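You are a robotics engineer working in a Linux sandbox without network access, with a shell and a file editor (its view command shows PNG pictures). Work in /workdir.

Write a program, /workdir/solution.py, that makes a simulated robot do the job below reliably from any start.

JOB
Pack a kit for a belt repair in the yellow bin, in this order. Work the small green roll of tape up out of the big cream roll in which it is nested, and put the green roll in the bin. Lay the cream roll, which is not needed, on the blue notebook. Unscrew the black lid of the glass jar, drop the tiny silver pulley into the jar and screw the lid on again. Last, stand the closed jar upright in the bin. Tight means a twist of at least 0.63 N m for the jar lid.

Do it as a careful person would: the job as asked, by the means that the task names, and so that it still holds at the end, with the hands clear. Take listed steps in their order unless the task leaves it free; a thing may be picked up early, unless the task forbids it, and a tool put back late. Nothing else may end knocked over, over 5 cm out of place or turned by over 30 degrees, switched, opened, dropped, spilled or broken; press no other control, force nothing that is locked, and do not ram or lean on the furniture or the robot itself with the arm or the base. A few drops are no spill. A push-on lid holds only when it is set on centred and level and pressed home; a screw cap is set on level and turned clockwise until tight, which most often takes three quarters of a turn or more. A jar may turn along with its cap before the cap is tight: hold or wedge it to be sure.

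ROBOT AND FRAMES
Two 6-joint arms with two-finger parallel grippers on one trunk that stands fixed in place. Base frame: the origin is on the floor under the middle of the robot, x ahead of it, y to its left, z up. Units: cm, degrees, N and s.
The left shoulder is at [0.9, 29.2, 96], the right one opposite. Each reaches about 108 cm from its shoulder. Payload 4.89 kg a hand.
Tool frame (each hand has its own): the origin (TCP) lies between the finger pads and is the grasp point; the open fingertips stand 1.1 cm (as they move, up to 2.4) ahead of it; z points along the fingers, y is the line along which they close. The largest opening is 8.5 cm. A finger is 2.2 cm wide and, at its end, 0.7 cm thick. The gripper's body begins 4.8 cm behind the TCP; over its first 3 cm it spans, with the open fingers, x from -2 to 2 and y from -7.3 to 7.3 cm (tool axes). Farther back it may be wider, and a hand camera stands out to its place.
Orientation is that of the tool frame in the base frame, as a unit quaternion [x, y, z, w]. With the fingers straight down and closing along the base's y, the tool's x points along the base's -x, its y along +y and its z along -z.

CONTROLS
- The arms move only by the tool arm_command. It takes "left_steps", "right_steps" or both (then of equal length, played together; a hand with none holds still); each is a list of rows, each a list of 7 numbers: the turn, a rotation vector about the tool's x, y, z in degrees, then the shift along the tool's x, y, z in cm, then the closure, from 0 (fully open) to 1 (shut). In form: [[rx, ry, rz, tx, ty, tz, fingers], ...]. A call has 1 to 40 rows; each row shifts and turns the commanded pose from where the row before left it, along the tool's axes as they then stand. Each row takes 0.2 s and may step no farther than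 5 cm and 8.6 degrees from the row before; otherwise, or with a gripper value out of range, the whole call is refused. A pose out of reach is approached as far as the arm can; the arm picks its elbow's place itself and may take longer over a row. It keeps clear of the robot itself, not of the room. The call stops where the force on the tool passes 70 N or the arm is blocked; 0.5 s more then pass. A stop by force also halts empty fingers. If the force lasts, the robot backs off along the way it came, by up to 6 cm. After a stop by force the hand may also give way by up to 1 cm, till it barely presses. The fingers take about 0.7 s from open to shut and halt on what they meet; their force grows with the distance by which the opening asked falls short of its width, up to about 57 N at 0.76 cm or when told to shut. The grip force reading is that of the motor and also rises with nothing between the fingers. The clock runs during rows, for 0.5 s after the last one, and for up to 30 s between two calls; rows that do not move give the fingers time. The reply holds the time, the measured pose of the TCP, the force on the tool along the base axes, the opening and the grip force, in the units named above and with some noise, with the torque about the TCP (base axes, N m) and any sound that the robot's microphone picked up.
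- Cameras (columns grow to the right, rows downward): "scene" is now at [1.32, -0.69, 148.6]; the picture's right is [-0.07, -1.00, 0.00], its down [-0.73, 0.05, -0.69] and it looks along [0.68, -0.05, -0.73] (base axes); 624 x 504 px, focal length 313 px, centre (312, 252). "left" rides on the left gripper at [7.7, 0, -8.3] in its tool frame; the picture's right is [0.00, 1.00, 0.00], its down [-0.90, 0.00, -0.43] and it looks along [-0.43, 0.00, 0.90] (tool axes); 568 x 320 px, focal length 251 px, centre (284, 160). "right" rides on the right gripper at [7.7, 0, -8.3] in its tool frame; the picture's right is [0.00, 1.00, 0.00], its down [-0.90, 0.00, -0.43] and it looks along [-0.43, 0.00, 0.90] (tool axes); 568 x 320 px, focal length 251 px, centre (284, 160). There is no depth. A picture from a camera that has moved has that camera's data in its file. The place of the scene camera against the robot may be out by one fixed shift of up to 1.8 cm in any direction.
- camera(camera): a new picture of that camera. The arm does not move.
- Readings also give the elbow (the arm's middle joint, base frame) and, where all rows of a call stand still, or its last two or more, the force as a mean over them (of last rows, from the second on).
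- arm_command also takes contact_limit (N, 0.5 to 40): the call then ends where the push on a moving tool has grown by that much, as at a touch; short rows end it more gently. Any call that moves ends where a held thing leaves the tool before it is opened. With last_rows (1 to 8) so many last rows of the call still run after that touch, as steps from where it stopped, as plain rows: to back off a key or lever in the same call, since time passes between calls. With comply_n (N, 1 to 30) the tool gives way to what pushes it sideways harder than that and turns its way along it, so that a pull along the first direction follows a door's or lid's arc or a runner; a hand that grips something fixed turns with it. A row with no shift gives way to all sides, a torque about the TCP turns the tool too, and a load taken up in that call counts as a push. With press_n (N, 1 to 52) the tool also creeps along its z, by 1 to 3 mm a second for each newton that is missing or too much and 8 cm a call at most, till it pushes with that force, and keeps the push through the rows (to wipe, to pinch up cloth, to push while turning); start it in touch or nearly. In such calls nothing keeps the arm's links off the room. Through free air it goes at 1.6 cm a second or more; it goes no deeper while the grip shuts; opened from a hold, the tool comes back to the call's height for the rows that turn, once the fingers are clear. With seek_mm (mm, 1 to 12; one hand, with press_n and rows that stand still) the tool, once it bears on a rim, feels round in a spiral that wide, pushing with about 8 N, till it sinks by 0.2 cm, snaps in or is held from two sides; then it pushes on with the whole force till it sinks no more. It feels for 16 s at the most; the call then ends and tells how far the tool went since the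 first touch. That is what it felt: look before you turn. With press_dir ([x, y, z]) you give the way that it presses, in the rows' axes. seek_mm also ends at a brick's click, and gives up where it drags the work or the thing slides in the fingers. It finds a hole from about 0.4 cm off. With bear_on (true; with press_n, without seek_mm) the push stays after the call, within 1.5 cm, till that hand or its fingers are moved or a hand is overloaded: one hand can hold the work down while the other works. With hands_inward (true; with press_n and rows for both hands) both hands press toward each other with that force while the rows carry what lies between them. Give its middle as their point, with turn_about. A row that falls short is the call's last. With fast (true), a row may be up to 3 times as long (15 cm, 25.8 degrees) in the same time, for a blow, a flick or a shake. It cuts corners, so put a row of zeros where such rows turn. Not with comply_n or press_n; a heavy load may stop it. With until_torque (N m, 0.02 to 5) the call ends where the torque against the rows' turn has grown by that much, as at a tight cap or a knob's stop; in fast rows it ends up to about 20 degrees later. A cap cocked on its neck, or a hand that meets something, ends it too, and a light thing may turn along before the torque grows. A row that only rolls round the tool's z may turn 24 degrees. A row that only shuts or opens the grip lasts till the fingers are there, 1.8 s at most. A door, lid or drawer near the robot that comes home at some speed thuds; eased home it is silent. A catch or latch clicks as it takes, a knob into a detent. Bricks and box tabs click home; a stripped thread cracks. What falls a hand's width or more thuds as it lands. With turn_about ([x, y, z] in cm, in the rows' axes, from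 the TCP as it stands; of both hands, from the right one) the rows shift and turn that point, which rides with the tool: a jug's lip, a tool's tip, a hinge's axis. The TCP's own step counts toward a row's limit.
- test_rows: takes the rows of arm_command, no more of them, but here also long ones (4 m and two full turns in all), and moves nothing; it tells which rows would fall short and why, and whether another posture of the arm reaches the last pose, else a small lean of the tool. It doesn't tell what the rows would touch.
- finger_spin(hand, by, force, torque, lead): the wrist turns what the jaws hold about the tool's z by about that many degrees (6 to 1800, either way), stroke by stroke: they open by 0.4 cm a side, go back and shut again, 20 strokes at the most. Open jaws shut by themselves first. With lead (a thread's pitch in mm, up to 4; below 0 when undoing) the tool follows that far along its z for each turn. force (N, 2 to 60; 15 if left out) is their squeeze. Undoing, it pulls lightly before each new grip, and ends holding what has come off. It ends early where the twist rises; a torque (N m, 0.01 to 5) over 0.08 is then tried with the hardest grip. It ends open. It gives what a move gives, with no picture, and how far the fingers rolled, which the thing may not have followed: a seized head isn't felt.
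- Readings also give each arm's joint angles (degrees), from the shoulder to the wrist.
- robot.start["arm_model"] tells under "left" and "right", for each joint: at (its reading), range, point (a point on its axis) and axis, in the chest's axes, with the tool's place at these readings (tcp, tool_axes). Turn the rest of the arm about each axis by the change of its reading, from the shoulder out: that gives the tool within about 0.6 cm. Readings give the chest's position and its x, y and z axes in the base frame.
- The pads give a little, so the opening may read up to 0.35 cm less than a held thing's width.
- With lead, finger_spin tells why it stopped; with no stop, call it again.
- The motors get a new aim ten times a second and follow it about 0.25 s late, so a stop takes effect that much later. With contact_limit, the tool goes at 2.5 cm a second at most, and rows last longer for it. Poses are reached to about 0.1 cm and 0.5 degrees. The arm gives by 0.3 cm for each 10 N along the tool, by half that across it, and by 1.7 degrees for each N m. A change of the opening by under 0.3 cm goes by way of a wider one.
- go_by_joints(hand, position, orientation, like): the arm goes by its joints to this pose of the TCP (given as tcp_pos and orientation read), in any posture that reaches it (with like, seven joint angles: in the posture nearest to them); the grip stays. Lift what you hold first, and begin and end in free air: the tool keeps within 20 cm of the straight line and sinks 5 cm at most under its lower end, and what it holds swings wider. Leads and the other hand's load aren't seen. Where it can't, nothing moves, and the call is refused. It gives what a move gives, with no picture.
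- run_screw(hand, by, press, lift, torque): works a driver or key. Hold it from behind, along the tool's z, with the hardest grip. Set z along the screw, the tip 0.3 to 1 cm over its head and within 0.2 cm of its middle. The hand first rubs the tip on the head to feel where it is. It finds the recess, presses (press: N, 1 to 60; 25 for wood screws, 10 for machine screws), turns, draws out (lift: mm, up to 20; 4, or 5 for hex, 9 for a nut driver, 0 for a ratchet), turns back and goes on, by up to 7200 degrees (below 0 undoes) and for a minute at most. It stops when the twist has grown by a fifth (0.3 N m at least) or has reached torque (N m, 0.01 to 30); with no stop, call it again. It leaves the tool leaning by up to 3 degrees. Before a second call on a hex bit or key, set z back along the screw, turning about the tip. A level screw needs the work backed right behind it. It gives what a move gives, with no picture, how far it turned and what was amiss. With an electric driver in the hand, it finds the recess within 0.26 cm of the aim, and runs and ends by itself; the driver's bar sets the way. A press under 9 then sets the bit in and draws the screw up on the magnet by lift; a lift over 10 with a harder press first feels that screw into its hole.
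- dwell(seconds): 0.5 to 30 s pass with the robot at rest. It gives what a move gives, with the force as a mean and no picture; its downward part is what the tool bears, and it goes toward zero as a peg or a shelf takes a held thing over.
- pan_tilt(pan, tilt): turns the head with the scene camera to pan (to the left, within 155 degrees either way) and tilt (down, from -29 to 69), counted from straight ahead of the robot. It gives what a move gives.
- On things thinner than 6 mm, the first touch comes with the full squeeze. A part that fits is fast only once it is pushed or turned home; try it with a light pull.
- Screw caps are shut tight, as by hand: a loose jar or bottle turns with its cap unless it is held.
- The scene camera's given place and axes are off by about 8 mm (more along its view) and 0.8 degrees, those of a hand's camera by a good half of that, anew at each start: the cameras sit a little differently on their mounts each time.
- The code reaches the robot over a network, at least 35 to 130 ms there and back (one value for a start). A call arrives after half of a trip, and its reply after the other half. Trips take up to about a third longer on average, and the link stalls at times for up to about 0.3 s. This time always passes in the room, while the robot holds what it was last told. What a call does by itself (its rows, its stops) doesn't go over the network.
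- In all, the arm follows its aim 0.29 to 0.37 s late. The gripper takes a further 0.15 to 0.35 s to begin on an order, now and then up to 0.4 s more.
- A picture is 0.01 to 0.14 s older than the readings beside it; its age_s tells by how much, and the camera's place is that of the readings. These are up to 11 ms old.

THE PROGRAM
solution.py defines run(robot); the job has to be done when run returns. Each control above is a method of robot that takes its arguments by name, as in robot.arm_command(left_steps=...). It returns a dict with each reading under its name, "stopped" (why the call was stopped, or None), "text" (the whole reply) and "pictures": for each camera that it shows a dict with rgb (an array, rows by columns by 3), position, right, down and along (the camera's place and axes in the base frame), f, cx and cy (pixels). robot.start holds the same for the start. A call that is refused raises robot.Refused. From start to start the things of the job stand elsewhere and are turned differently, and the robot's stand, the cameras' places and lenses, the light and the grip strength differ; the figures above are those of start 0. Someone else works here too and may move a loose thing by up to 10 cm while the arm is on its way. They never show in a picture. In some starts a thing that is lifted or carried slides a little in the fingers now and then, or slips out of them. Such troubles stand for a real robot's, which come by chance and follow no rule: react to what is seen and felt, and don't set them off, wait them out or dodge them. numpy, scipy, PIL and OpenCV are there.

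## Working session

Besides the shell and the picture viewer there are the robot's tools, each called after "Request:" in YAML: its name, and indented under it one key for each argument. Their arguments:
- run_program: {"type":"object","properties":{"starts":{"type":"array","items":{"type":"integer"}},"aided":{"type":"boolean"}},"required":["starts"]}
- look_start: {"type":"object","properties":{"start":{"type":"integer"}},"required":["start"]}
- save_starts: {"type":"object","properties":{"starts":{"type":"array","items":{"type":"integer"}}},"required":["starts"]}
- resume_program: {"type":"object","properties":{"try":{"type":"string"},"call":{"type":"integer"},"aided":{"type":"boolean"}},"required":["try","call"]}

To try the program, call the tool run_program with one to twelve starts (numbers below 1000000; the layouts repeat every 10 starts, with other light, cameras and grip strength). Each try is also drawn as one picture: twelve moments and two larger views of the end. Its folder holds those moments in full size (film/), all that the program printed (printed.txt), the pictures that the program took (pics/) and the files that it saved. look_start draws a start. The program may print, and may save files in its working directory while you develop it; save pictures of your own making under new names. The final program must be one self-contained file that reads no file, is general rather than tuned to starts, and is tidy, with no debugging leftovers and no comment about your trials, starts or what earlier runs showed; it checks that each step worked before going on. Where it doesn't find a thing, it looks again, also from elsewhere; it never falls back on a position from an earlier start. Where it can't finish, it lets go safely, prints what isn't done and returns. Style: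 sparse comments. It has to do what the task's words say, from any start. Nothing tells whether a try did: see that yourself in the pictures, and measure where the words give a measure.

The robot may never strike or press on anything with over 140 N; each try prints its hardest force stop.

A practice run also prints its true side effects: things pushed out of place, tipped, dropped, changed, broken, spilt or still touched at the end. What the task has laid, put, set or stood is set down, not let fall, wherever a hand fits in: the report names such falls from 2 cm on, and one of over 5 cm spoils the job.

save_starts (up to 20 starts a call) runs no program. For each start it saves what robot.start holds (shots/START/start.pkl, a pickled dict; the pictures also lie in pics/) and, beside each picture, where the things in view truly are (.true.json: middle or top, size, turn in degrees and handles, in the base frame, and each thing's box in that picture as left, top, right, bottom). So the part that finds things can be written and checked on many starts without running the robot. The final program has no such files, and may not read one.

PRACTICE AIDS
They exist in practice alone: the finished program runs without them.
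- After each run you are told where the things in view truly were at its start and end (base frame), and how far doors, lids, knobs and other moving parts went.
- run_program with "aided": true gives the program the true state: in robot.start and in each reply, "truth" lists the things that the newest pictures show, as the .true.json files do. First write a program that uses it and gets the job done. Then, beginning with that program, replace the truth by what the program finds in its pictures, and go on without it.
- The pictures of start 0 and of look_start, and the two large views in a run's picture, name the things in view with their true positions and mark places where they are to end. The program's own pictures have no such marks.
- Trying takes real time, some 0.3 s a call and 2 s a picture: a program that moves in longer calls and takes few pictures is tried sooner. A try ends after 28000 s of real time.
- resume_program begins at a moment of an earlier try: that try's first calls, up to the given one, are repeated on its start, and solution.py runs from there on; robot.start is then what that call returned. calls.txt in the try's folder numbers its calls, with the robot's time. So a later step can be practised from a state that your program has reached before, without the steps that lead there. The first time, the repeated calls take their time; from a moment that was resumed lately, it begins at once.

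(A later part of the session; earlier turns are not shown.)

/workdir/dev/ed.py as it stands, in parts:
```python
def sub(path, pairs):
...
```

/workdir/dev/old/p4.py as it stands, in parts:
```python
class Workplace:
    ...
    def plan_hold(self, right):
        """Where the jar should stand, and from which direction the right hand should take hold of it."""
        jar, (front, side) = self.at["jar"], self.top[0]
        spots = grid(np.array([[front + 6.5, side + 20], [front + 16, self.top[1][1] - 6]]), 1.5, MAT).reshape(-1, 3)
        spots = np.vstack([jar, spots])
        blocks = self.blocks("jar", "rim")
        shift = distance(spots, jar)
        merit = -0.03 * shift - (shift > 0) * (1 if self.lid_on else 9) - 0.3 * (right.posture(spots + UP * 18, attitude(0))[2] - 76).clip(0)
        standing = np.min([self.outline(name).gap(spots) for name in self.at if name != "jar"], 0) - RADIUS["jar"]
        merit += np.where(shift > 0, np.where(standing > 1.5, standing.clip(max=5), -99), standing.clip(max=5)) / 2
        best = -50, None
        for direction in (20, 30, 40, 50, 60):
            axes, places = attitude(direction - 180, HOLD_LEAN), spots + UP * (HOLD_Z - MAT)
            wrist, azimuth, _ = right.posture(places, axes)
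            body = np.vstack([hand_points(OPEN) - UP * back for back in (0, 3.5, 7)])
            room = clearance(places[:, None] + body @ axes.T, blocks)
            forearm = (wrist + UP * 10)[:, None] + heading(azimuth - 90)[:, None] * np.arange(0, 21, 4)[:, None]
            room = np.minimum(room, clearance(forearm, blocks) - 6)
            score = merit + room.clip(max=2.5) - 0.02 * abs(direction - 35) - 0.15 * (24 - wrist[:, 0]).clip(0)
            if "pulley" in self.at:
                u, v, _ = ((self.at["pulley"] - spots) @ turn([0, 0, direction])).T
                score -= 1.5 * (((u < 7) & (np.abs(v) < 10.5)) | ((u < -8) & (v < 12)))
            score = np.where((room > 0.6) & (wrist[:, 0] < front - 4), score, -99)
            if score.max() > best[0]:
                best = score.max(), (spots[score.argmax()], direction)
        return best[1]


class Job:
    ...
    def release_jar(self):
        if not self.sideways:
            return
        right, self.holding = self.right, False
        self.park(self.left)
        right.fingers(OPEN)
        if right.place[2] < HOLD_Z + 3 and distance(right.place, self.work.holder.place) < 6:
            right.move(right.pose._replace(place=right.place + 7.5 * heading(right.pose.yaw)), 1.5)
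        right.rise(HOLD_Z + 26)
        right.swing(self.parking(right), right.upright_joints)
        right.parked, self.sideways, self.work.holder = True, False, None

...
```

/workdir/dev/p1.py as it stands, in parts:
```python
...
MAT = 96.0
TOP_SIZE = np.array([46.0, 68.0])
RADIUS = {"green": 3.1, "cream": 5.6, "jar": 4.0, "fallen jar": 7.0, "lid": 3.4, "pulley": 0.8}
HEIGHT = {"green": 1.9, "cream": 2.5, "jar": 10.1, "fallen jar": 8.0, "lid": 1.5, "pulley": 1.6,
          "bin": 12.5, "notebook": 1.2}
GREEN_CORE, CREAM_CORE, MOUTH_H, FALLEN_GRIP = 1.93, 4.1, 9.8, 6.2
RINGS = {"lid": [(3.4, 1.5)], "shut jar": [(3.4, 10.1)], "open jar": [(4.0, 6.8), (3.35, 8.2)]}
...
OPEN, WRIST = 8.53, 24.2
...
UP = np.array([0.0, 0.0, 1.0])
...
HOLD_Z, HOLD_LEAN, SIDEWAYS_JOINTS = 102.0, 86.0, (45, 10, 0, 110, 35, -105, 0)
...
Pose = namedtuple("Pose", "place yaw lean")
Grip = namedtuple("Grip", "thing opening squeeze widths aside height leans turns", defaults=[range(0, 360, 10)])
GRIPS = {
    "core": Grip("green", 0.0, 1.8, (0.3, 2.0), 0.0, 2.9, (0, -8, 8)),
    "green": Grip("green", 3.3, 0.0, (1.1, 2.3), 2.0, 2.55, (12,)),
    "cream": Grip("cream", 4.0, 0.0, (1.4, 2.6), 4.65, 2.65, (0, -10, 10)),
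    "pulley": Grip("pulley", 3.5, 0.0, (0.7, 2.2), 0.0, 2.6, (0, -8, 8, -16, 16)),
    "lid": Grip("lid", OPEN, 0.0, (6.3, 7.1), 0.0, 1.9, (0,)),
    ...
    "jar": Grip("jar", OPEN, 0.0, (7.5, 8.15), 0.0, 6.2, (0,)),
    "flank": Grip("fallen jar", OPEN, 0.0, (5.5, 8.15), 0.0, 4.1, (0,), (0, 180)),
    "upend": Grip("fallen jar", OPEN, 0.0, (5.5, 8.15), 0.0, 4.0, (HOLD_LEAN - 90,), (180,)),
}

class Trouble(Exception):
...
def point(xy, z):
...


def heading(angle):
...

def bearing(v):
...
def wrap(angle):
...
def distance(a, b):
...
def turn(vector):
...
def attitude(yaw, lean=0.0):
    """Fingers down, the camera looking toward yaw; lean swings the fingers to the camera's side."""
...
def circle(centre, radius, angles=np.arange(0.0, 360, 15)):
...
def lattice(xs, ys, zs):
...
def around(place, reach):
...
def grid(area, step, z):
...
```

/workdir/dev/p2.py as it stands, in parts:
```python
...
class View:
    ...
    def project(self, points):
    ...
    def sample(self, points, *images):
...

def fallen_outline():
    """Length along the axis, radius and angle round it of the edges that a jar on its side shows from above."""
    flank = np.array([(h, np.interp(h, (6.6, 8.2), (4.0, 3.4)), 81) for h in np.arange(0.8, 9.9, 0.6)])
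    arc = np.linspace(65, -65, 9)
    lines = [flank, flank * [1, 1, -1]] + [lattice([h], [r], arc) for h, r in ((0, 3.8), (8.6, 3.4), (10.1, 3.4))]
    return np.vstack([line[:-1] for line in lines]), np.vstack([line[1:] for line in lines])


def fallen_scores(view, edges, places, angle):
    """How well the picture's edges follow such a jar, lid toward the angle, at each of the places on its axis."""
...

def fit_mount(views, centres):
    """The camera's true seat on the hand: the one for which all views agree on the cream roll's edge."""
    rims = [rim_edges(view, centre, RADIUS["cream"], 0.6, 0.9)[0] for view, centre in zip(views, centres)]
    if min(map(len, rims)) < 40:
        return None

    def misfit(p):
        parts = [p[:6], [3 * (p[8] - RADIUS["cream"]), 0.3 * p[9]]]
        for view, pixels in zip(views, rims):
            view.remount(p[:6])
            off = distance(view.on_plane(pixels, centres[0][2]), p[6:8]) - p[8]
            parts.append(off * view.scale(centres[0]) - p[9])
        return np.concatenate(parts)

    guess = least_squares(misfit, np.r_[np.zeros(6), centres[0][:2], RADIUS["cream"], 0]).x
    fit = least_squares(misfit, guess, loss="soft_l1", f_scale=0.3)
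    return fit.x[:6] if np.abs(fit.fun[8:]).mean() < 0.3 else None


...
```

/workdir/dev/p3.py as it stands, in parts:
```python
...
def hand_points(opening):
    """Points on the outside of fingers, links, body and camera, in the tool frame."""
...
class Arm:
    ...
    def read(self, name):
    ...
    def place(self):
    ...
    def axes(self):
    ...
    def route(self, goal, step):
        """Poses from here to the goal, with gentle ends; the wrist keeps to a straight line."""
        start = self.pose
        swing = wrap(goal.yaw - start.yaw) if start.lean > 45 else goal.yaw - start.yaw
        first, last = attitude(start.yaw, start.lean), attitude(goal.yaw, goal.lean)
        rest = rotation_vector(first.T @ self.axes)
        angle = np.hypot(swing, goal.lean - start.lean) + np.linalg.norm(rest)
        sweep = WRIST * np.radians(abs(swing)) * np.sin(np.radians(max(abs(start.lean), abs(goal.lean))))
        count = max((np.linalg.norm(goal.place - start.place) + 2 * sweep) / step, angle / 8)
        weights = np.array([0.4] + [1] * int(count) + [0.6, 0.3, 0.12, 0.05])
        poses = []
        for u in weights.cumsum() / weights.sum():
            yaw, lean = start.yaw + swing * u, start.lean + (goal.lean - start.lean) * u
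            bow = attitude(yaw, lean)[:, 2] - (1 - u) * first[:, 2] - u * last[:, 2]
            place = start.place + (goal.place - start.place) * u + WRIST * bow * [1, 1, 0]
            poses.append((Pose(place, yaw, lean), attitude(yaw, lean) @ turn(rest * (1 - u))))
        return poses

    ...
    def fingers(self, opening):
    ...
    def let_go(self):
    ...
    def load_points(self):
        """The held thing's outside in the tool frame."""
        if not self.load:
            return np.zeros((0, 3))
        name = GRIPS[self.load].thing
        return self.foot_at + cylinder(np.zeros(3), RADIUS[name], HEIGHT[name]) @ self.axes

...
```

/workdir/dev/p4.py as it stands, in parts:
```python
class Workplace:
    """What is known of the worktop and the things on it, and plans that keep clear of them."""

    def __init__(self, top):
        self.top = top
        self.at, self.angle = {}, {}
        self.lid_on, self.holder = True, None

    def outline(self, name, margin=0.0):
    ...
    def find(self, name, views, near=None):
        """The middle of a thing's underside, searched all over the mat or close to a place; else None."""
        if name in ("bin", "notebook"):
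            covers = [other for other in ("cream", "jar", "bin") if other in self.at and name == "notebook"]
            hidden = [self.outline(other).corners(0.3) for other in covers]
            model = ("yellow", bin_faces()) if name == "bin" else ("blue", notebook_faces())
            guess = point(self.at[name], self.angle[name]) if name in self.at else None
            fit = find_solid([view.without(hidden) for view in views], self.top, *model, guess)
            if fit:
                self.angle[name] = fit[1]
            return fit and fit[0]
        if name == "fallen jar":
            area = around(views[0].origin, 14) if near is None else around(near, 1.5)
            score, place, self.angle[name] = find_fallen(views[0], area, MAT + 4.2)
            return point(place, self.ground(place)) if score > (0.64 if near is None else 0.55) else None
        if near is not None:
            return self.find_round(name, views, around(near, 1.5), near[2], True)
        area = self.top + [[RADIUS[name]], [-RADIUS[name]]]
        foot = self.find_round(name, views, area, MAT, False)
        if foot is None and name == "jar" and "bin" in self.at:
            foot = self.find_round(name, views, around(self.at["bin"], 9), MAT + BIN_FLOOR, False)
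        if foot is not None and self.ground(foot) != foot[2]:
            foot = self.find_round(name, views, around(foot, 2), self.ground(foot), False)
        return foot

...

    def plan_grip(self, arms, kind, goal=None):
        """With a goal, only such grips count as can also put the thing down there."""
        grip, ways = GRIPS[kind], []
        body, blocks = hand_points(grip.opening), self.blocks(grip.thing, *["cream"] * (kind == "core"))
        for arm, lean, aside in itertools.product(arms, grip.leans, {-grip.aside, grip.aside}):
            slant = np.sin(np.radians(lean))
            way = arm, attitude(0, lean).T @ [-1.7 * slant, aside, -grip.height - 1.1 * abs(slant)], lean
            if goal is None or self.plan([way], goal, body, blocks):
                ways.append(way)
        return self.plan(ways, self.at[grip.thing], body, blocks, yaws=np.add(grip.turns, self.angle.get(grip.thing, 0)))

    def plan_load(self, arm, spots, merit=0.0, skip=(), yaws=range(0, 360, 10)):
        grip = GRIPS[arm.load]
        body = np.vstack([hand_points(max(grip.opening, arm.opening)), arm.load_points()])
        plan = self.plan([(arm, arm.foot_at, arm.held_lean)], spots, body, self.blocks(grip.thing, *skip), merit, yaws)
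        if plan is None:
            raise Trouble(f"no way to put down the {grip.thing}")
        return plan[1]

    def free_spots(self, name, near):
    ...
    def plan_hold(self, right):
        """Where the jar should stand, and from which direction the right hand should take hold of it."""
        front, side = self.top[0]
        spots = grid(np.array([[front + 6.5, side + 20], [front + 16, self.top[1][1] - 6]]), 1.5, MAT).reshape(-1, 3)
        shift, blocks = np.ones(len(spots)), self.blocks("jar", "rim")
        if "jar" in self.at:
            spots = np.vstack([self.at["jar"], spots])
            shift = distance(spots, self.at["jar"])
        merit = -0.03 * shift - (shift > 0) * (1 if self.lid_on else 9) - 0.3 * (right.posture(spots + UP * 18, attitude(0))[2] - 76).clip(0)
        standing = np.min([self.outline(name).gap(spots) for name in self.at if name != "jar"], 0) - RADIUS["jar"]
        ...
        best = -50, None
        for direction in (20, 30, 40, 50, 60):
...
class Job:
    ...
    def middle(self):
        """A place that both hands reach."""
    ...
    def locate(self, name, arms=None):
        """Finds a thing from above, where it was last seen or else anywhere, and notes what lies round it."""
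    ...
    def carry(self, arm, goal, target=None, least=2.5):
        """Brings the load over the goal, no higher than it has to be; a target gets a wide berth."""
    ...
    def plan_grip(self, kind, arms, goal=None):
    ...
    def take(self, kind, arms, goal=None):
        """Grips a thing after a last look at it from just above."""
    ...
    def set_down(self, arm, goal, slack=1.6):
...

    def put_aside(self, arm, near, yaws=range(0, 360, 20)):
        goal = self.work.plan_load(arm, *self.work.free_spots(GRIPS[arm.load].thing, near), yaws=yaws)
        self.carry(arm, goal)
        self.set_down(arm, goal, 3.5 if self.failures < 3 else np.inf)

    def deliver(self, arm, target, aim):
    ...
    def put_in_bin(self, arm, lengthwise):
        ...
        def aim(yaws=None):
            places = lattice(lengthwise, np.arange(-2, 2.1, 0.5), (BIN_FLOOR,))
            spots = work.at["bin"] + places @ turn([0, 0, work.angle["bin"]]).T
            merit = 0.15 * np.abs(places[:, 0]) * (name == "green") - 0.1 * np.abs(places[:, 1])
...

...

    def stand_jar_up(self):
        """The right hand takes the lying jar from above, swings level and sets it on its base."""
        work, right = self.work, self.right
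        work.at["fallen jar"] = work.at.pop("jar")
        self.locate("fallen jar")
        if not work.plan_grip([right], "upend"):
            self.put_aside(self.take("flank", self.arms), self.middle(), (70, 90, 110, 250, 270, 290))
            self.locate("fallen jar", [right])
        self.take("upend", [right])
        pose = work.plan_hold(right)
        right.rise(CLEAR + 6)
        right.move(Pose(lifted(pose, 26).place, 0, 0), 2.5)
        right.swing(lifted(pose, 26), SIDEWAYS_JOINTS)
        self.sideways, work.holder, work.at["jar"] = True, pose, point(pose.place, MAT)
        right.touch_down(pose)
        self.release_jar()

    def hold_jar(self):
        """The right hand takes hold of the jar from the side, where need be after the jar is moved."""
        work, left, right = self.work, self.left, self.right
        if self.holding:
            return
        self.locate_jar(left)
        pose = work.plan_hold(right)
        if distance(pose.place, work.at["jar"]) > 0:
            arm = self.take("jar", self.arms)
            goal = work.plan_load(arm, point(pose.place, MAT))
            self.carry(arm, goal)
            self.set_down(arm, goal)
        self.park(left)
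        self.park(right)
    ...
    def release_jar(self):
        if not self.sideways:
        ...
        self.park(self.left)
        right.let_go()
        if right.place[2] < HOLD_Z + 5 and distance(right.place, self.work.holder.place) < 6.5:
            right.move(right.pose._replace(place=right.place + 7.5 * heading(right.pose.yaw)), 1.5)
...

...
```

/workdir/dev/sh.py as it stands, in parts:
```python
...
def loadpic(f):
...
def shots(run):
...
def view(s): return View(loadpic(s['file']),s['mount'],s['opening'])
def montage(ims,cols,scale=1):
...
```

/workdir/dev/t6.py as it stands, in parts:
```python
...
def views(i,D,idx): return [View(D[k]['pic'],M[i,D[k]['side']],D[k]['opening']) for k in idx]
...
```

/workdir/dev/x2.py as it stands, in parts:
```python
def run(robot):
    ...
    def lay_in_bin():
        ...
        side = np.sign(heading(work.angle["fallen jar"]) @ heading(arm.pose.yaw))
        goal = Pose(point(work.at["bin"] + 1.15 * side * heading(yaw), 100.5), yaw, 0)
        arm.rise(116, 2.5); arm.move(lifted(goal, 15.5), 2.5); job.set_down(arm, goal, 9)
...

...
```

View /workdir/v/m.png

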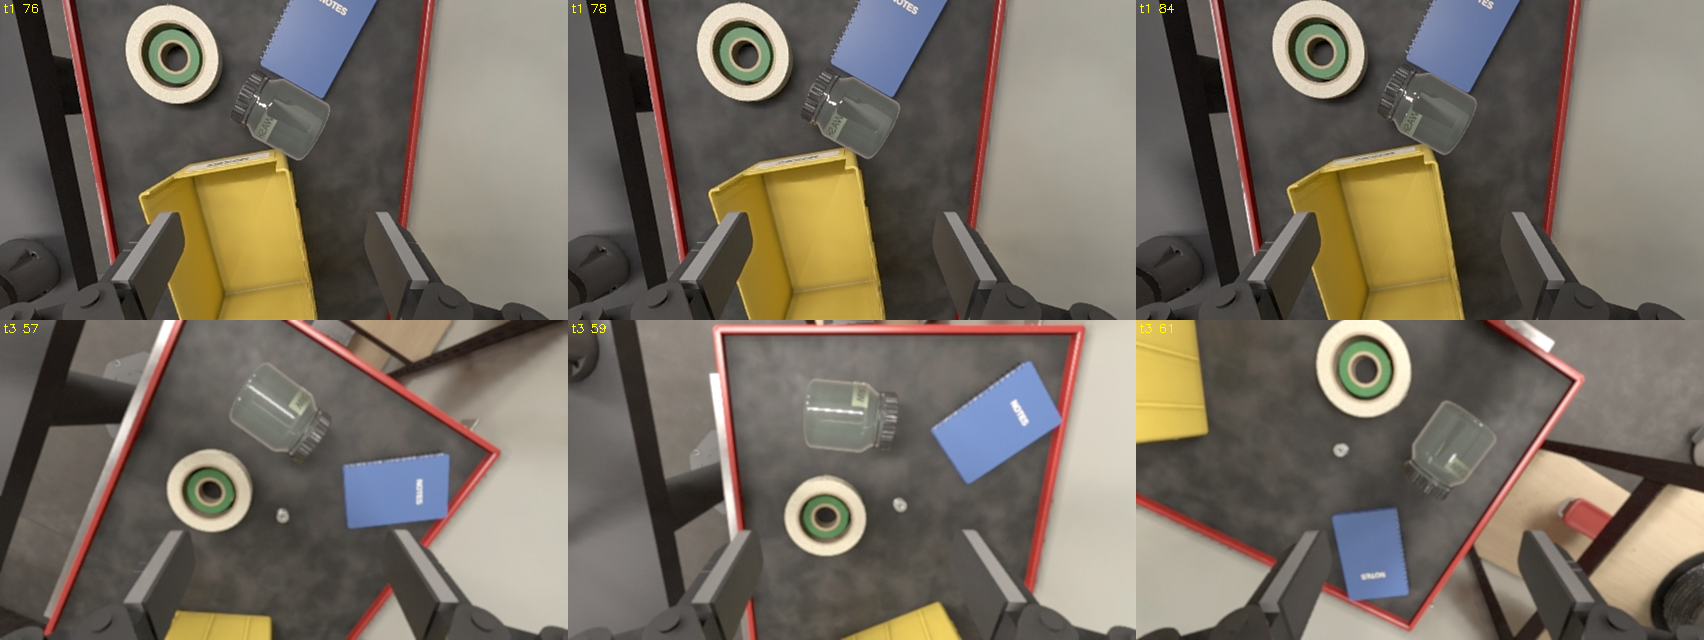

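```bash
cd /workdir/dev && cat > t41.py <<'E'
exec(open('sh.py').read().split('if __name__')[0])
from multiprocessing import Pool
FALLEN_GRIP=5.05
OUT=fallen_outline(); fallen_outline=lambda: OUT
def tensor(v,s0,s1,eps):
    ay,ax=np.gradient(cv2.GaussianBlur(np.log(v.grey+20),(0,0),s0)); sl=ax+1j*ay
    t=v.seen*sl**2/(np.abs(sl)**2+eps**2)
    return [cv2.GaussianBlur(p.astype(np.float32),(0,0),s1) for p in (t.real,t.imag)]
VAR=[(.7,.1,.03),(.7,1,.03),(.7,1,.015),(.5,1,.015),(.5,1,.008),(.5,1.5,.015),(.5,1.5,.008),(.5,1.5,.004)]
def one(s):
    T=s['T']; v=view(s); j=np.array(T['wash jar']['centre']); d=np.array(T['jar lid']['centre'])-j; a=bearing(d); q=j+heading(a)*.15
    out=[]
    for var in VAR:
        e=tensor(v,*var)
        pl=grid(around(q,.4),.1,MAT+4.2).reshape(-1,3)
        t=max(fallen_scores(v,e,pl,a+k).max() for k in (-3,0,3))
        pl=grid(around(v.origin,14),.4,MAT+4.2).reshape(-1,3); far=distance(pl,q)>3
        f=max(fallen_scores(v,e,pl[far],k).max() for k in range(0,360,15))
        pl=grid(around(q,3),.2,MAT+4.2).reshape(-1,3)
        r=max(fallen_scores(v,e,pl,a+k).max() for k in (90,174,180,186,270))
        out.append((t,f,r))
    return out
if __name__=='__main__':
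    S=[]
    for run in ('022_start0','022_start1','022_start3','022_start7','017_start52','015_start37'):
        c=[s for s in shots(run) if 'jar lid' in s['T'] and s['T']['wash jar']['tilt']>80 and not s['load'] and distance(view(s).origin,np.array(s['T']['wash jar']['centre']))<10 and abs(np.linalg.norm(np.array(s['T']['jar lid']['centre'])-s['T']['wash jar']['centre'])-4.5)<.3 and s['T']['wash jar']['centre'][2]<101]
        c=c[::max(len(c)//4,1)][:4]; S+=c; print(run,[s['n'] for s in c])
    R=np.array(Pool(4).map(one,S))
    for k,var in enumerate(VAR): print(var,'true',np.sort(R[:,k,0])[[0,1,2,3,5,10]],'false',np.sort(R[:,k,1])[-3:],'margin',np.sort(R[:,k,0]-R[:,k,1])[:3],'rev',np.sort(R[:,k,0]-R[:,k,2])[:2])
E
nproc; time OMP_NUM_THREADS=1 python3 t41.py
```

```text
2
022_start0 [59, 86, 121, 158]
022_start1 [60, 99, 138, 177]
022_start3 [57, 109, 176, 228]
022_start7 [56, 61, 72, 74]
017_start52 [238, 263, 288, 313]
015_start37 [236, 255, 274, 293]
(0.7, 0.1, 0.03) true [0.5  0.5  0.5  0.51 0.57 0.69] false [0.47 0.47 0.49] margin [0.08 0.08 0.11] rev [0.05 0.07]
(0.7, 1, 0.03) true [0.45 0.45 0.46 0.46 0.47 0.57] false [0.44 0.45 0.47] margin [0.01 0.04 0.04] rev [0.04 0.05]
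(0.7, 1, 0.015) true [0.49 0.49 0.5  0.51 0.53 0.62] false [0.48 0.49 0.5 ] margin [0.03 0.04 0.07] rev [0.06 0.07]
(0.5, 1, 0.015) true [0.49 0.49 0.5  0.5  0.51 0.6 ] false [0.48 0.48 0.49] margin [0.02 0.04 0.06] rev [0.05 0.05]
(0.5, 1, 0.008) true [0.5  0.51 0.51 0.52 0.53 0.6 ] false [0.51 0.51 0.52] margin [-0.    0.03  0.06] rev [0.06 0.06]
(0.5, 1.5, 0.015) true [0.43 0.46 0.46 0.46 0.47 0.51] false [0.46 0.46 0.47] margin [-0.02 -0.    0.04] rev [0.04 0.04]
(0.5, 1.5, 0.008) true [0.44 0.48 0.48 0.49 0.49 0.52] false [0.48 0.49 0.49] margin [-0.04 -0.01  0.04] rev [0.03 0.03]
(0.5, 1.5, 0.004) true [0.44 0.49 0.49 0.49 0.5  0.52] false [0.5  0.51 0.52] margin [-0.06 -0.01  0.  ] rev [0.02 0.02]
real	8m13.047s
user	13m11.364s
sys	2m41.572s
```

```bash
cd /workdir/dev && cat > /tmp/a.py <<'E'
exec(open('t41.py').read().split('if __name__')[0])
ims=[]
for run,n in (('022_start1',60),('022_start3',57),('017_start52',238),('015_start37',236)):
    s=[s for s in shots(run) if s['n']==n][0]
    T=s['T']; v=view(s); j=np.array(T['wash jar']['centre']); d=np.array(T['jar lid']['centre'])-j; a=bearing(d); q=j+heading(a)*.15
    axis=heading(a); side=np.cross(axis,v.origin-q); side/=np.linalg.norm(side)
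    L,r,ph=((OUT[0]+OUT[1])/2).T[...,None]
    P=q+(L-5.05)*axis+r*(np.cos(np.radians(ph))*np.cross(side,axis)+np.sin(np.radians(ph))*side)
    c=v.project(q).astype(int)-65; im=loadpic(s['file'])['rgb'][max(c[1],0):,c[0]:][:130,:130]; c[1]=max(c[1],0)
    im=cv2.resize((255*(im/160.).clip(0,1)**.9).astype(np.uint8),None,fx=3.3,fy=3.3,interpolation=cv2.INTER_CUBIC)
    for u in (v.project(P)-c+.5)*3.3-.5: cv2.circle(im,tuple(u.round().astype(int)),1,(255,0,0),-1)
    ims.append(im)
montage(ims,4,1)
E
python3 /tmp/a.py
```

```text
Traceback (most recent call last):
  File "/tmp/a.py", line 1, in <module>
    exec(open('t41.py').read().split('if __name__')[0])
    ~~~~^^^^^^^^^^^^^^^^^^^^^^^^^^^^^^^^^^^^^^^^^^^^^^^
  File "<string>", line 1
    exec(open('sh.py').read().split('
                                    ^
SyntaxError: unterminated string literal (detected at line 1)
```

View /workdir/v/m.png

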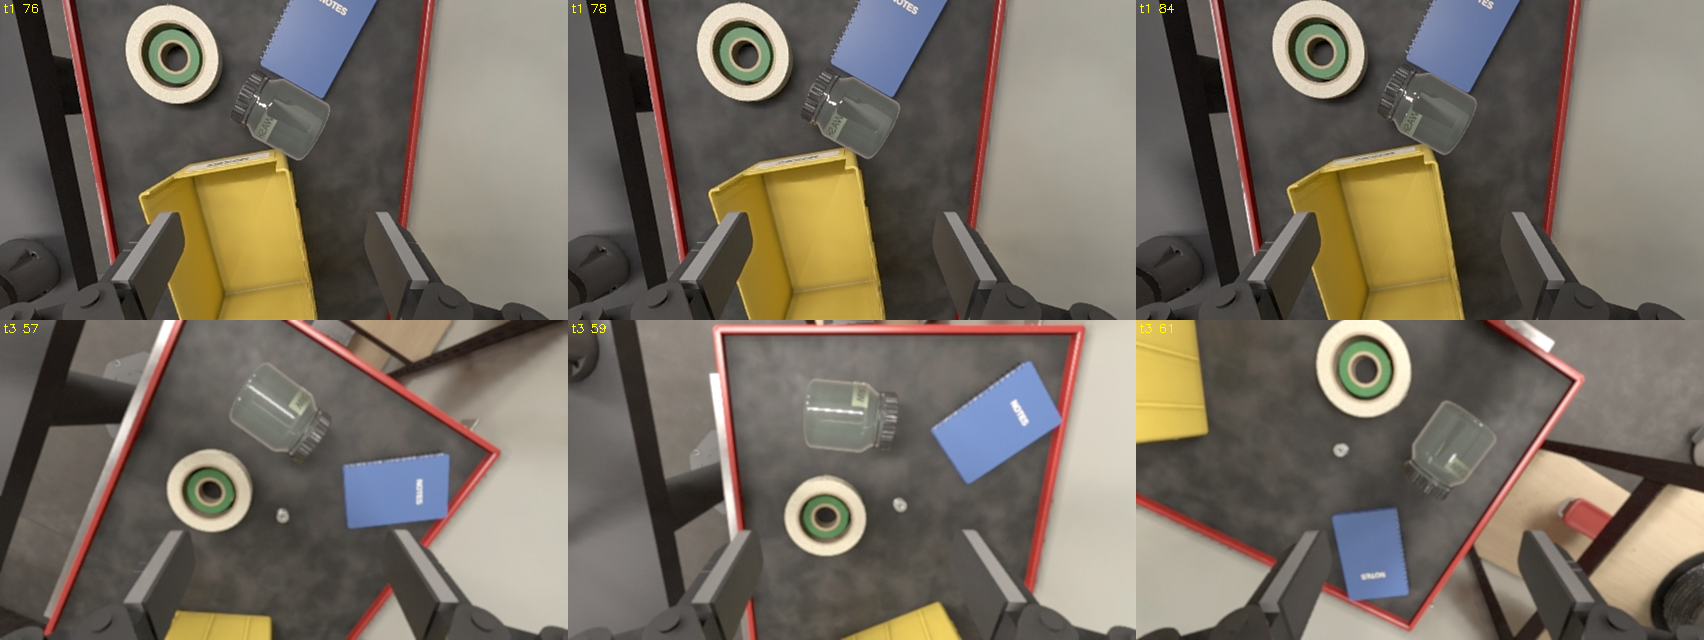

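```bash
cd /workdir/dev && sed -i "1c exec(open('sh.py').read().split('if __name__')[0]); OUT=fallen_outline()" /tmp/a.py && python3 /tmp/a.py
```

```text
(no output)
```

View /workdir/v/m.png

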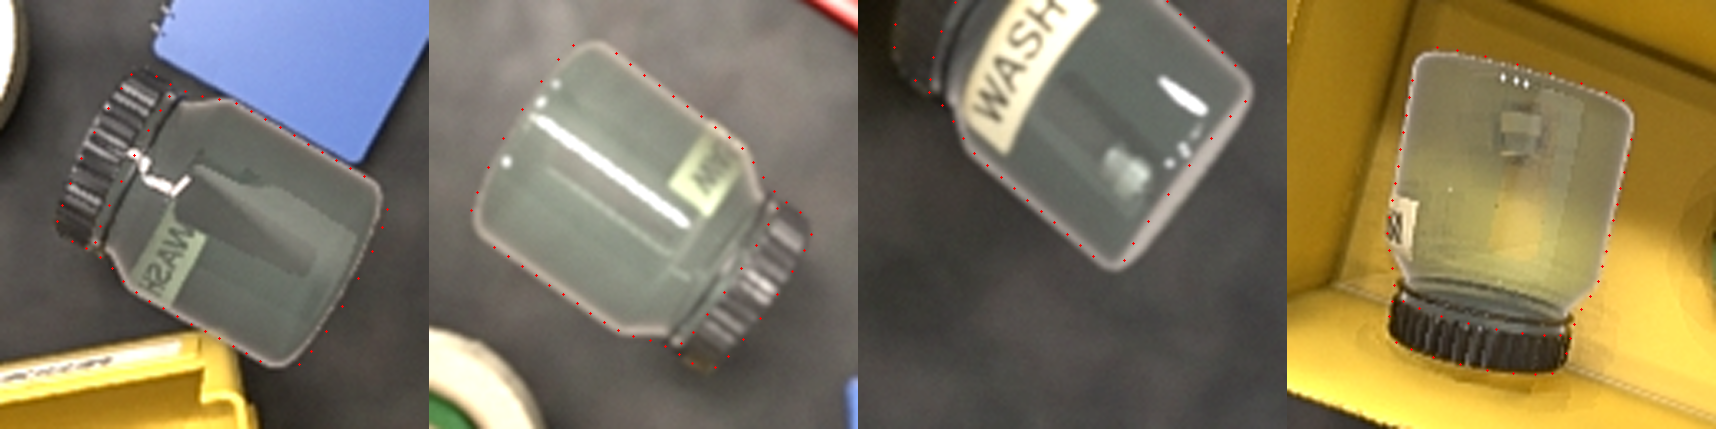

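```bash
cd /workdir/dev && python3 - <<'E'
s=open('p2.py').read()
a=s.index('def fallen_outline'); b=s.index('def fit_mount')
s=s[:a]+'''def fallen_strokes():
    """Ends of the edges that a lying jar shows from above, as height, radius and angle round its axis."""
    flank = np.array([(h, np.interp(h, (6.4, 8.1), (4.0, 3.15)), 81) for h in np.linspace(0.7, 8.1, 10)])
    arc = np.linspace(60, -60, 7)
    lines = [flank, flank * [1, 1, -1], lattice([0.05], [3.7], arc), lattice([8.5], [3.3], arc[1:-1])]
    lines += [lattice((9.0, 9.7), [3.4], [angle]) for angle in arc]
    return np.array([np.vstack([line[part] for line in lines]) for part in (slice(-1), slice(1, None))])


def fallen_scores(view, edges, places, angle):
    """How well the picture's edges follow a lying jar, lid toward the angle, with its middle at each place."""
    axis, strokes = heading(angle), fallen_strokes()
    side = np.cross(axis, view.origin - places)
    side /= np.linalg.norm(side, axis=-1, keepdims=True)
    frames = np.stack([np.cross(side, axis), side, np.broadcast_to(axis, side.shape)], 1)
    shape = strokes[..., 1:2] * heading(strokes[..., 2]) + UP * (strokes[..., :1] - HEIGHT["jar"] / 2)
    first, last = (places[:, None] + ends @ frames for ends in shape)
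    tangent = (view.project(last) - view.project(first)) @ [1, 1j]
    real, imag = view.sample((first + last) / 2, *edges)
    return -((real + 1j * imag) * tangent.conj() / tangent).real.mean(1)


def find_fallen(view, area, z):
    """Score, middle and direction of a jar that lies on its side."""
    along_y, along_x = np.gradient(cv2.GaussianBlur(np.log(view.grey + 20), (0, 0), 0.7))
    slope = along_x + 1j * along_y
    sharp = view.seen * slope ** 2 / (np.abs(slope) ** 2 + 0.02 ** 2)
    sharp = [part.astype(np.float32) for part in (sharp.real, sharp.imag)]
    soft = [cv2.GaussianBlur(part, (0, 0), 1.5) for part in sharp]

    def fits(edges, area, step, angles):
        places = grid(area, step, z).reshape(-1, 3)
        scores = [fallen_scores(view, edges, places, angle) for angle in angles]
        return sorted(((s.max(), places[s.argmax()], a) for s, a in zip(scores, angles)), key=lambda fit: -fit[0])

    rough = fits(soft, area, 0.4, np.arange(0, 360, 10))[:8]
    fine = [fits(sharp, around(place, 0.5), 0.05, angle + np.arange(-6, 7, 2))[0] for _, place, angle in rough]
    return max(fine, key=lambda fit: fit[0])


'''+s[b:]
open('p2.py','w').write(s)
E
cat > t41.py <<'E'
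exec(open('sh.py').read().split('if __'+'name__')[0])
import time
t=time.time()
for run in sys.argv[1].split(','):
    c=[s for s in shots(run) if 'jar lid' in s['T'] and s['T']['wash jar']['tilt']>80 and not s['load'] and abs(np.linalg.norm(np.array(s['T']['jar lid']['centre'])-s['T']['wash jar']['centre'])-4.5)<.3 and s['T']['wash jar']['centre'][2]<101]
    off=lambda s: distance(view(s).origin,np.array(s['T']['wash jar']['centre']))
    c=c[:24]; out=[]
    for s in [s for s in c if off(s)<12][:4]+[s for s in c if off(s)>17][:3]:
        T=s['T']; v=view(s); j=np.array(T['wash jar']['centre']); a=bearing(np.array(T['jar lid']['centre'])-j); q=j+heading(a)*.15
        sc,p,b=find_fallen(v,around(v.origin,13),MAT+4.2); e=((p-q)@turn([0,0,a]))[:2]
        out.append('%d:%.2f'%(s['n'],sc)+(' (%.1f %.1f %d)'%(*e,wrap(b-a)) if np.abs(e).max()<1.5 else ' F' if off(s)>17 else ' MISS'))
    print(run,out,'%.0fs'%(time.time()-t),flush=True)
E
OMP_NUM_THREADS=1 python3 t41.py 022_start0,022_start1,022_start3 & OMP_NUM_THREADS=1 python3 t41.py 022_start7,017_start52,015_start37; wait
```

```text
022_start7 ['56:0.88 (0.1 -0.1 0)', '61:0.85 (0.2 -0.1 0)', '72:0.73 (-0.0 0.1 2)', '74:0.73 (-0.1 0.1 2)', '76:0.51 F', '78:0.44 F'] 22s
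022_start0 ['59:0.86 (0.0 0.1 1)', '61:0.85 (-0.0 0.0 1)', '66:0.84 (0.1 -0.1 0)', '84:0.86 (-0.0 0.0 1)', '70:0.58 F', '72:0.56 F', '77:0.40 F'] 28s
017_start52 ['225:0.83 (-0.1 -0.1 1)', '227:0.82 (-0.0 -0.1 1)', '238:0.58 (-0.5 0.0 0)', '243:0.80 (0.0 0.0 1)', '232:0.34 F', '234:0.47 F', '236:0.56 F'] 47s
022_start1 ['60:0.76 (0.1 -0.1 2)', '62:0.75 (0.1 0.2 -1)', '68:0.84 (-0.2 0.1 0)', '76:0.72 (0.2 -0.1 4)', '64:0.51 F', '72:0.46 F', '74:0.51 F'] 52s
015_start37 ['236:0.75 (-0.2 -0.2 -2)', '238:0.73 (-0.1 -0.2 1)', '240:0.79 (-0.1 -0.2 0)', '250:0.71 (-0.1 -0.2 -2)', '242:0.34 F', '244:0.58 F', '246:0.54 F'] 72s
022_start3 ['57:0.79 (0.0 0.0 0)', '59:0.72 (0.1 0.1 1)', '61:0.80 (0.0 -0.0 1)', '81:0.77 (0.1 0.1 1)', '66:0.46 F', '68:0.50 F', '70:0.51 F'] 75s
```

```bash
cd /workdir/dev && cat > /tmp/e.py <<'E'
from ed import sub
sub('p1.py',[
('GREEN_CORE, CREAM_CORE, MOUTH_H, FALLEN_GRIP = 1.93, 4.1, 9.8, 6.2','GREEN_CORE, CREAM_CORE, MOUTH_H = 1.93, 4.1, 9.8'),
('"fallen jar": 7.0','"fallen jar": 6.3'),
('''Grip = namedtuple("Grip", "thing opening squeeze widths aside height leans turns", defaults=[range(0, 360, 10)])''',
 '''Grip = namedtuple("Grip", "thing opening squeeze widths aside height leans turns ahead",
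                  defaults=[range(0, 360, 10), 0.0])'''),
('''(5.5, 8.15), 0.0, 4.1, (0,), (0, 180)),
    "upend": Grip("fallen jar", OPEN, 0.0, (5.5, 8.15), 0.0, 4.0, (HOLD_LEAN - 90,), (180,)),
''','''(7.5, 8.15), 0.0, 4.1, (0,), (0, 180)),
    "slant": Grip("fallen jar", OPEN, 0.0, (6.3, 7.5), 0.0, 3.9, (45,), (0,), 3.8),
''')])
sub('p3.py',[('if start.lean > 45 else','if start.lean > 70 else'),
('HEIGHT[name]) @ self.axes','HEIGHT[name]) @ attitude(0, self.held_lean)')])
s=open('p4.py').read()
old=s[s.index('    def stand_jar_up'):s.index('    def hold_jar')]
oldg=s[s.index('    def plan_grip(self, arms'):s.index('    def plan_load')]
sub('p4.py',[
(old,'''    def stand_jar_up(self):
        """Takes the lying jar by its lid with a slanted hand, and slants the hand the other way."""
        work = self.work
        work.at["fallen jar"] = work.at.pop("jar")
        self.locate("fallen jar")
        if not work.plan_grip(self.arms, "slant"):
            self.make_room_for_slant()
        arm = self.take("slant", self.arms)
        base = arm.foot + UP * RADIUS["jar"] - heading(arm.pose.yaw) * HEIGHT["jar"] / 2
        arm.load, arm.foot_at, arm.held_lean = "cap", arm.axes.T @ (base - arm.place), -arm.held_lean
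        self.put_aside(arm, arm.place, arm.pose.yaw + np.arange(-60, 61, 20))

    def make_room_for_slant(self):
        work, (spots, merit) = self.work, self.work.free_spots("fallen jar", self.middle())
        plan = work.plan(ways_to_grip(self.arms, "slant"), spots, hand_points(OPEN), work.blocks("fallen jar"),
                         merit, (60, 90, 120, 240, 270, 300))
        if plan is None:
            raise Trouble("no room to stand the jar up")
        _, pose, offset = plan
        arm = self.take("flank", self.arms)
        spot = pose.place + attitude(pose.yaw, pose.lean) @ offset
        self.put_down(arm, spot, yaws=[pose.yaw + arm.pose.yaw - work.angle["fallen jar"]])
        self.locate("fallen jar")

'''),
(oldg,'''    def plan_grip(self, arms, kind, goal=None):
        """With a goal, only such grips count as can also put the thing down there."""
        grip = GRIPS[kind]
        body, blocks = hand_points(grip.opening), self.blocks(grip.thing, *["cream"] * (kind == "core"))
        ways = [way for way in ways_to_grip(arms, kind) if goal is None or self.plan([way], goal, body, blocks)]
        yaws = np.add(grip.turns, self.angle.get(grip.thing, 0))
        return self.plan(ways, self.at[grip.thing], body, blocks, yaws=yaws)

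'''),
('''class Workplace:''','''def ways_to_grip(arms, kind):
    """Arm, place of the thing's foot in the tool frame, and lean, for each form of a grip."""
    grip, ways = GRIPS[kind], []
    for arm, lean, aside in itertools.product(arms, grip.leans, {-grip.aside, grip.aside}):
        slant = np.sin(np.radians(lean))
        foot = [-grip.ahead - 1.7 * slant, aside, -grip.height - 1.1 * abs(slant)]
        ways.append((arm, attitude(0, lean).T @ foot, lean))
    return ways


class Workplace:'''),
('''        front, side = self.top[0]
''','''        jar, (front, side) = self.at["jar"], self.top[0]
'''),
('''        shift, blocks = np.ones(len(spots)), self.blocks("jar", "rim")
        if "jar" in self.at:
            spots = np.vstack([self.at["jar"], spots])
            shift = distance(spots, self.at["jar"])
''','''        spots = np.vstack([jar, spots])
        shift, blocks = distance(spots, jar), self.blocks("jar", "rim")
'''),
('''    def put_aside(self, arm, near, yaws=range(0, 360, 20)):
        goal = self.work.plan_load(arm, *self.work.free_spots(GRIPS[arm.load].thing, near), yaws=yaws)
        self.carry(arm, goal)
        self.set_down(arm, goal, 3.5 if self.failures < 3 else np.inf)
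''','''    def put_down(self, arm, spots, merit=0.0, yaws=range(0, 360, 10)):
        goal = self.work.plan_load(arm, spots, merit, yaws=yaws)
        self.carry(arm, goal)
        self.set_down(arm, goal, 3.5 if self.failures < 3 else np.inf)

    def put_aside(self, arm, near, yaws=range(0, 360, 20)):
        self.put_down(arm, *self.work.free_spots(GRIPS[arm.load].thing, near), yaws)
'''),
('''            arm = self.take("jar", self.arms)
            goal = work.plan_load(arm, point(pose.place, MAT))
            self.carry(arm, goal)
            self.set_down(arm, goal)
''','''            self.put_down(self.take("jar", self.arms), point(pose.place, MAT))
'''),
('''        right.let_go()
        if right.place[2] < HOLD_Z + 5''','''        right.fingers(OPEN)
        if right.place[2] < HOLD_Z + 3'''),
('around(views[0].origin, 14)','around(views[0].origin, 13)'),
('(0.64 if near is None else 0.55)','(0.65 if near is None else 0.6)'),
])
sub('x2.py',[('work.at["bin"] + 1.15 * side * heading(yaw)','work.at["bin"]')])
E
PYTHONPATH=. python3 /tmp/e.py; cat p1.py p2.py p3.py p4.py dbg.py x2.py > ../solution.py; python3 -m py_compile ../solution.py
```

```text
(no output)
```

Request:
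run_program:
  starts: [0,1,3,7]
  aided: true

```text
start 0: the program ran to its end; ended at 394 s after 152 calls; force stops 0; side effects: none; picture: runs/023_start0/film.png
truly, at the start (base frame, cm): insulating tape middle [53.8, 8.0, 96.9], turned 180.0 degrees; parts bin middle [53.6, -18.5, 102.2], turned -128.0 degrees; masking tape middle [45.0, 5.0, 97.2], turned 180.0 degrees; notebook middle [72.2, 12.7, 96.6], turned -105.0 degrees; wash jar middle [44.8, 22.1, 100.9], turned -156.0 degrees; belt pulley middle [50.6, 13.0, 96.8], turned 81.0 degrees; motor bin top [53.6, -18.5, 96.4], turned -128.0 degrees; jar lid middle [44.8, 22.1, 105.4], turned -156.0 degrees
truly, at the end (base frame, cm): insulating tape middle [53.8, 8.0, 96.9], turned 180.0 degrees; parts bin middle [53.6, -18.5, 102.2], turned -128.0 degrees; masking tape middle [45.0, 5.0, 97.2], turned 180.0 degrees; notebook middle [72.2, 12.7, 96.6], turned -105.0 degrees; wash jar middle [50.8, -16.6, 101.3], turned -149.0 degrees; belt pulley middle [50.6, 13.0, 96.8], turned 81.0 degrees; motor bin top [53.6, -18.5, 96.4], turned -128.0 degrees; jar lid middle [50.8, -16.6, 105.8], turned -149.0 degrees
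truly, parts that move: top tool chest drawer slides from 0 (shut) to 375 (open) mm: 0 at the start, 0 to 0 on the way, 0 at the end; second tool chest drawer slides from 0 (shut) to 375 (open) mm: 0 at the start, 0 to 0 on the way, 0 at the end; third tool chest drawer slides from 0 (shut) to 375 (open) mm: 0 at the start, 0 to 0 on the way, 0 at the end; fourth tool chest drawer slides from 0 (shut) to 375 (open) mm: 0 at the start, 0 to 0 on the way, 0 at the end
tip True
Trouble: the jar left the fingers
pack True

start 1: the program ran to its end; ended at 297 s after 108 calls; force stops 0; side effects: none; picture: runs/023_start1/film.png
truly, at the start (base frame, cm): insulating tape middle [52.0, 1.3, 96.9], turned 180.0 degrees; parts bin middle [60.8, -23.1, 102.2], turned -170.0 degrees; masking tape middle [52.0, 1.3, 97.2], turned 180.0 degrees; notebook middle [69.9, 4.9, 96.6], turned -28.0 degrees; wash jar middle [46.2, 15.3, 100.9], turned -47.0 degrees; belt pulley middle [69.2, 20.4, 96.8], turned -27.0 degrees; jar lid middle [46.2, 15.3, 105.4], turned -47.0 degrees
truly, at the end (base frame, cm): insulating tape middle [52.0, 1.3, 96.9], turned 180.0 degrees; parts bin middle [60.6, -23.3, 102.2], turned -169.0 degrees; masking tape middle [52.0, 1.3, 97.2], turned 180.0 degrees; notebook middle [69.9, 4.9, 96.6], turned -28.0 degrees; wash jar middle [60.3, -22.2, 101.3], turned 167.0 degrees; belt pulley middle [69.2, 20.4, 96.8], turned -27.0 degrees; motor bin top [60.6, -23.3, 96.4], turned -169.0 degrees; jar lid middle [60.3, -22.2, 105.8], turned 167.0 degrees
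truly, parts that move: top tool chest drawer slides from 0 (shut) to 375 (open) mm: 0 at the start, 0 to 0 on the way, 0 at the end; second tool chest drawer slides from 0 (shut) to 375 (open) mm: 0 at the start, 0 to 0 on the way, 0 at the end; third tool chest drawer slides from 0 (shut) to 375 (open) mm: 0 at the start, 0 to 0 on the way, 0 at the end; fourth tool chest drawer slides from 0 (shut) to 375 (open) mm: 0 at the start, 0 to 0 on the way, 0 at the end
tip True
pack True

start 3: the program ran to its end; ended at 451 s after 163 calls; force stops 0; side effects: none; picture: runs/023_start3/film.png
truly, at the start (base frame, cm): insulating tape middle [57.0, 14.1, 96.9], turned 180.0 degrees; parts bin middle [67.9, -12.6, 102.2], turned 115.0 degrees; masking tape middle [57.0, 14.1, 97.2], turned 180.0 degrees; notebook middle [80.0, 27.1, 96.6], turned -53.0 degrees; wash jar middle [49.7, 34.2, 100.9], turned 164.0 degrees; belt pulley middle [67.7, 15.7, 96.8], turned 109.0 degrees; motor bin top [67.9, -12.6, 96.4], turned 115.0 degrees; jar lid middle [49.7, 34.2, 105.4], turned 164.0 degrees
truly, at the end (base frame, cm): insulating tape middle [57.0, 14.1, 96.9], turned 180.0 degrees; parts bin middle [67.9, -12.6, 102.2], turned 115.0 degrees; masking tape middle [57.0, 14.1, 97.2], turned 180.0 degrees; notebook middle [80.0, 27.1, 96.6], turned -53.0 degrees; wash jar middle [67.1, -13.2, 101.3], turned 74.0 degrees; belt pulley middle [67.7, 15.7, 96.8], turned 109.0 degrees
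truly, parts that move: top tool chest drawer slides from 0 (shut) to 375 (open) mm: 0 at the start, 0 to 0 on the way, 0 at the end; second tool chest drawer slides from 0 (shut) to 375 (open) mm: 0 at the start, 0 to 0 on the way, 0 at the end; third tool chest drawer slides from 0 (shut) to 375 (open) mm: 0 at the start, 0 to 0 on the way, 0 at the end; fourth tool chest drawer slides from 0 (shut) to 375 (open) mm: 0 at the start, 0 to 0 on the way, 0 at the end
tip True
lay in bin True
pack True

start 7: the program crashed; ended at 128 s after 55 calls; force stops 0; side effects: jar/cap is still touched; picture: runs/023_start7/film.png
truly, at the start (base frame, cm): insulating tape middle [52.0, -0.6, 96.9], turned -180.0 degrees; parts bin middle [60.5, -22.9, 102.2], turned 98.0 degrees; masking tape middle [52.0, -0.6, 97.2], turned -180.0 degrees; notebook middle [72.4, 2.3, 96.6], turned -148.0 degrees; wash jar middle [60.2, 19.3, 100.9], turned 15.0 degrees; belt pulley middle [49.1, 16.1, 96.8], turned -77.0 degrees; motor bin top [60.5, -22.9, 96.4], turned 98.0 degrees; jar lid middle [60.2, 19.3, 105.4], turned 15.0 degrees; top tool chest drawer middle [51.7, -10.0, 87.2], slid to 0.0 (shut 0.0, open 37.5)
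truly, at the end (base frame, cm): insulating tape middle [52.0, -0.6, 96.9], turned -180.0 degrees; parts bin middle [60.5, -22.9, 102.2], turned 98.0 degrees; masking tape middle [52.0, -0.6, 97.2], turned -180.0 degrees; notebook middle [72.4, 2.3, 96.6], turned -148.0 degrees; wash jar middle [60.1, 18.0, 100.9], turned 16.0 degrees; belt pulley middle [49.1, 16.1, 96.8], turned -77.0 degrees; motor bin top [60.5, -22.9, 96.4], turned 98.0 degrees; jar lid middle [60.1, 18.0, 105.4], turned 16.0 degrees; top tool chest drawer middle [51.7, -10.0, 87.2], slid to 0.0 (shut 0.0, open 37.5); second tool chest drawer middle [51.7, -10.0, 77.9], slid to 0.0 (shut 0.0, open 37.5)
truly, parts that move: top tool chest drawer slides from 0 (shut) to 375 (open) mm: 0 at the start, 0 to 0 on the way, 0 at the end; second tool chest drawer slides from 0 (shut) to 375 (open) mm: 0 at the start, 0 to 0 on the way, 0 at the end
Trouble: the jar left the fingers
Traceback (most recent call last):
  File "solution.py", line 1405, in run
    print("tip", job.attempt(tip, 2))
                 ~~~~~~~~~~~^^^^^^^^
  File "solution.py", line 1304, in attempt
    step()
    ~~~~^^
  File "solution.py", line 1386, in tip
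    goal = plan[1]
           ~~~~^^^
TypeError: 'NoneType' object is not subscriptable
```

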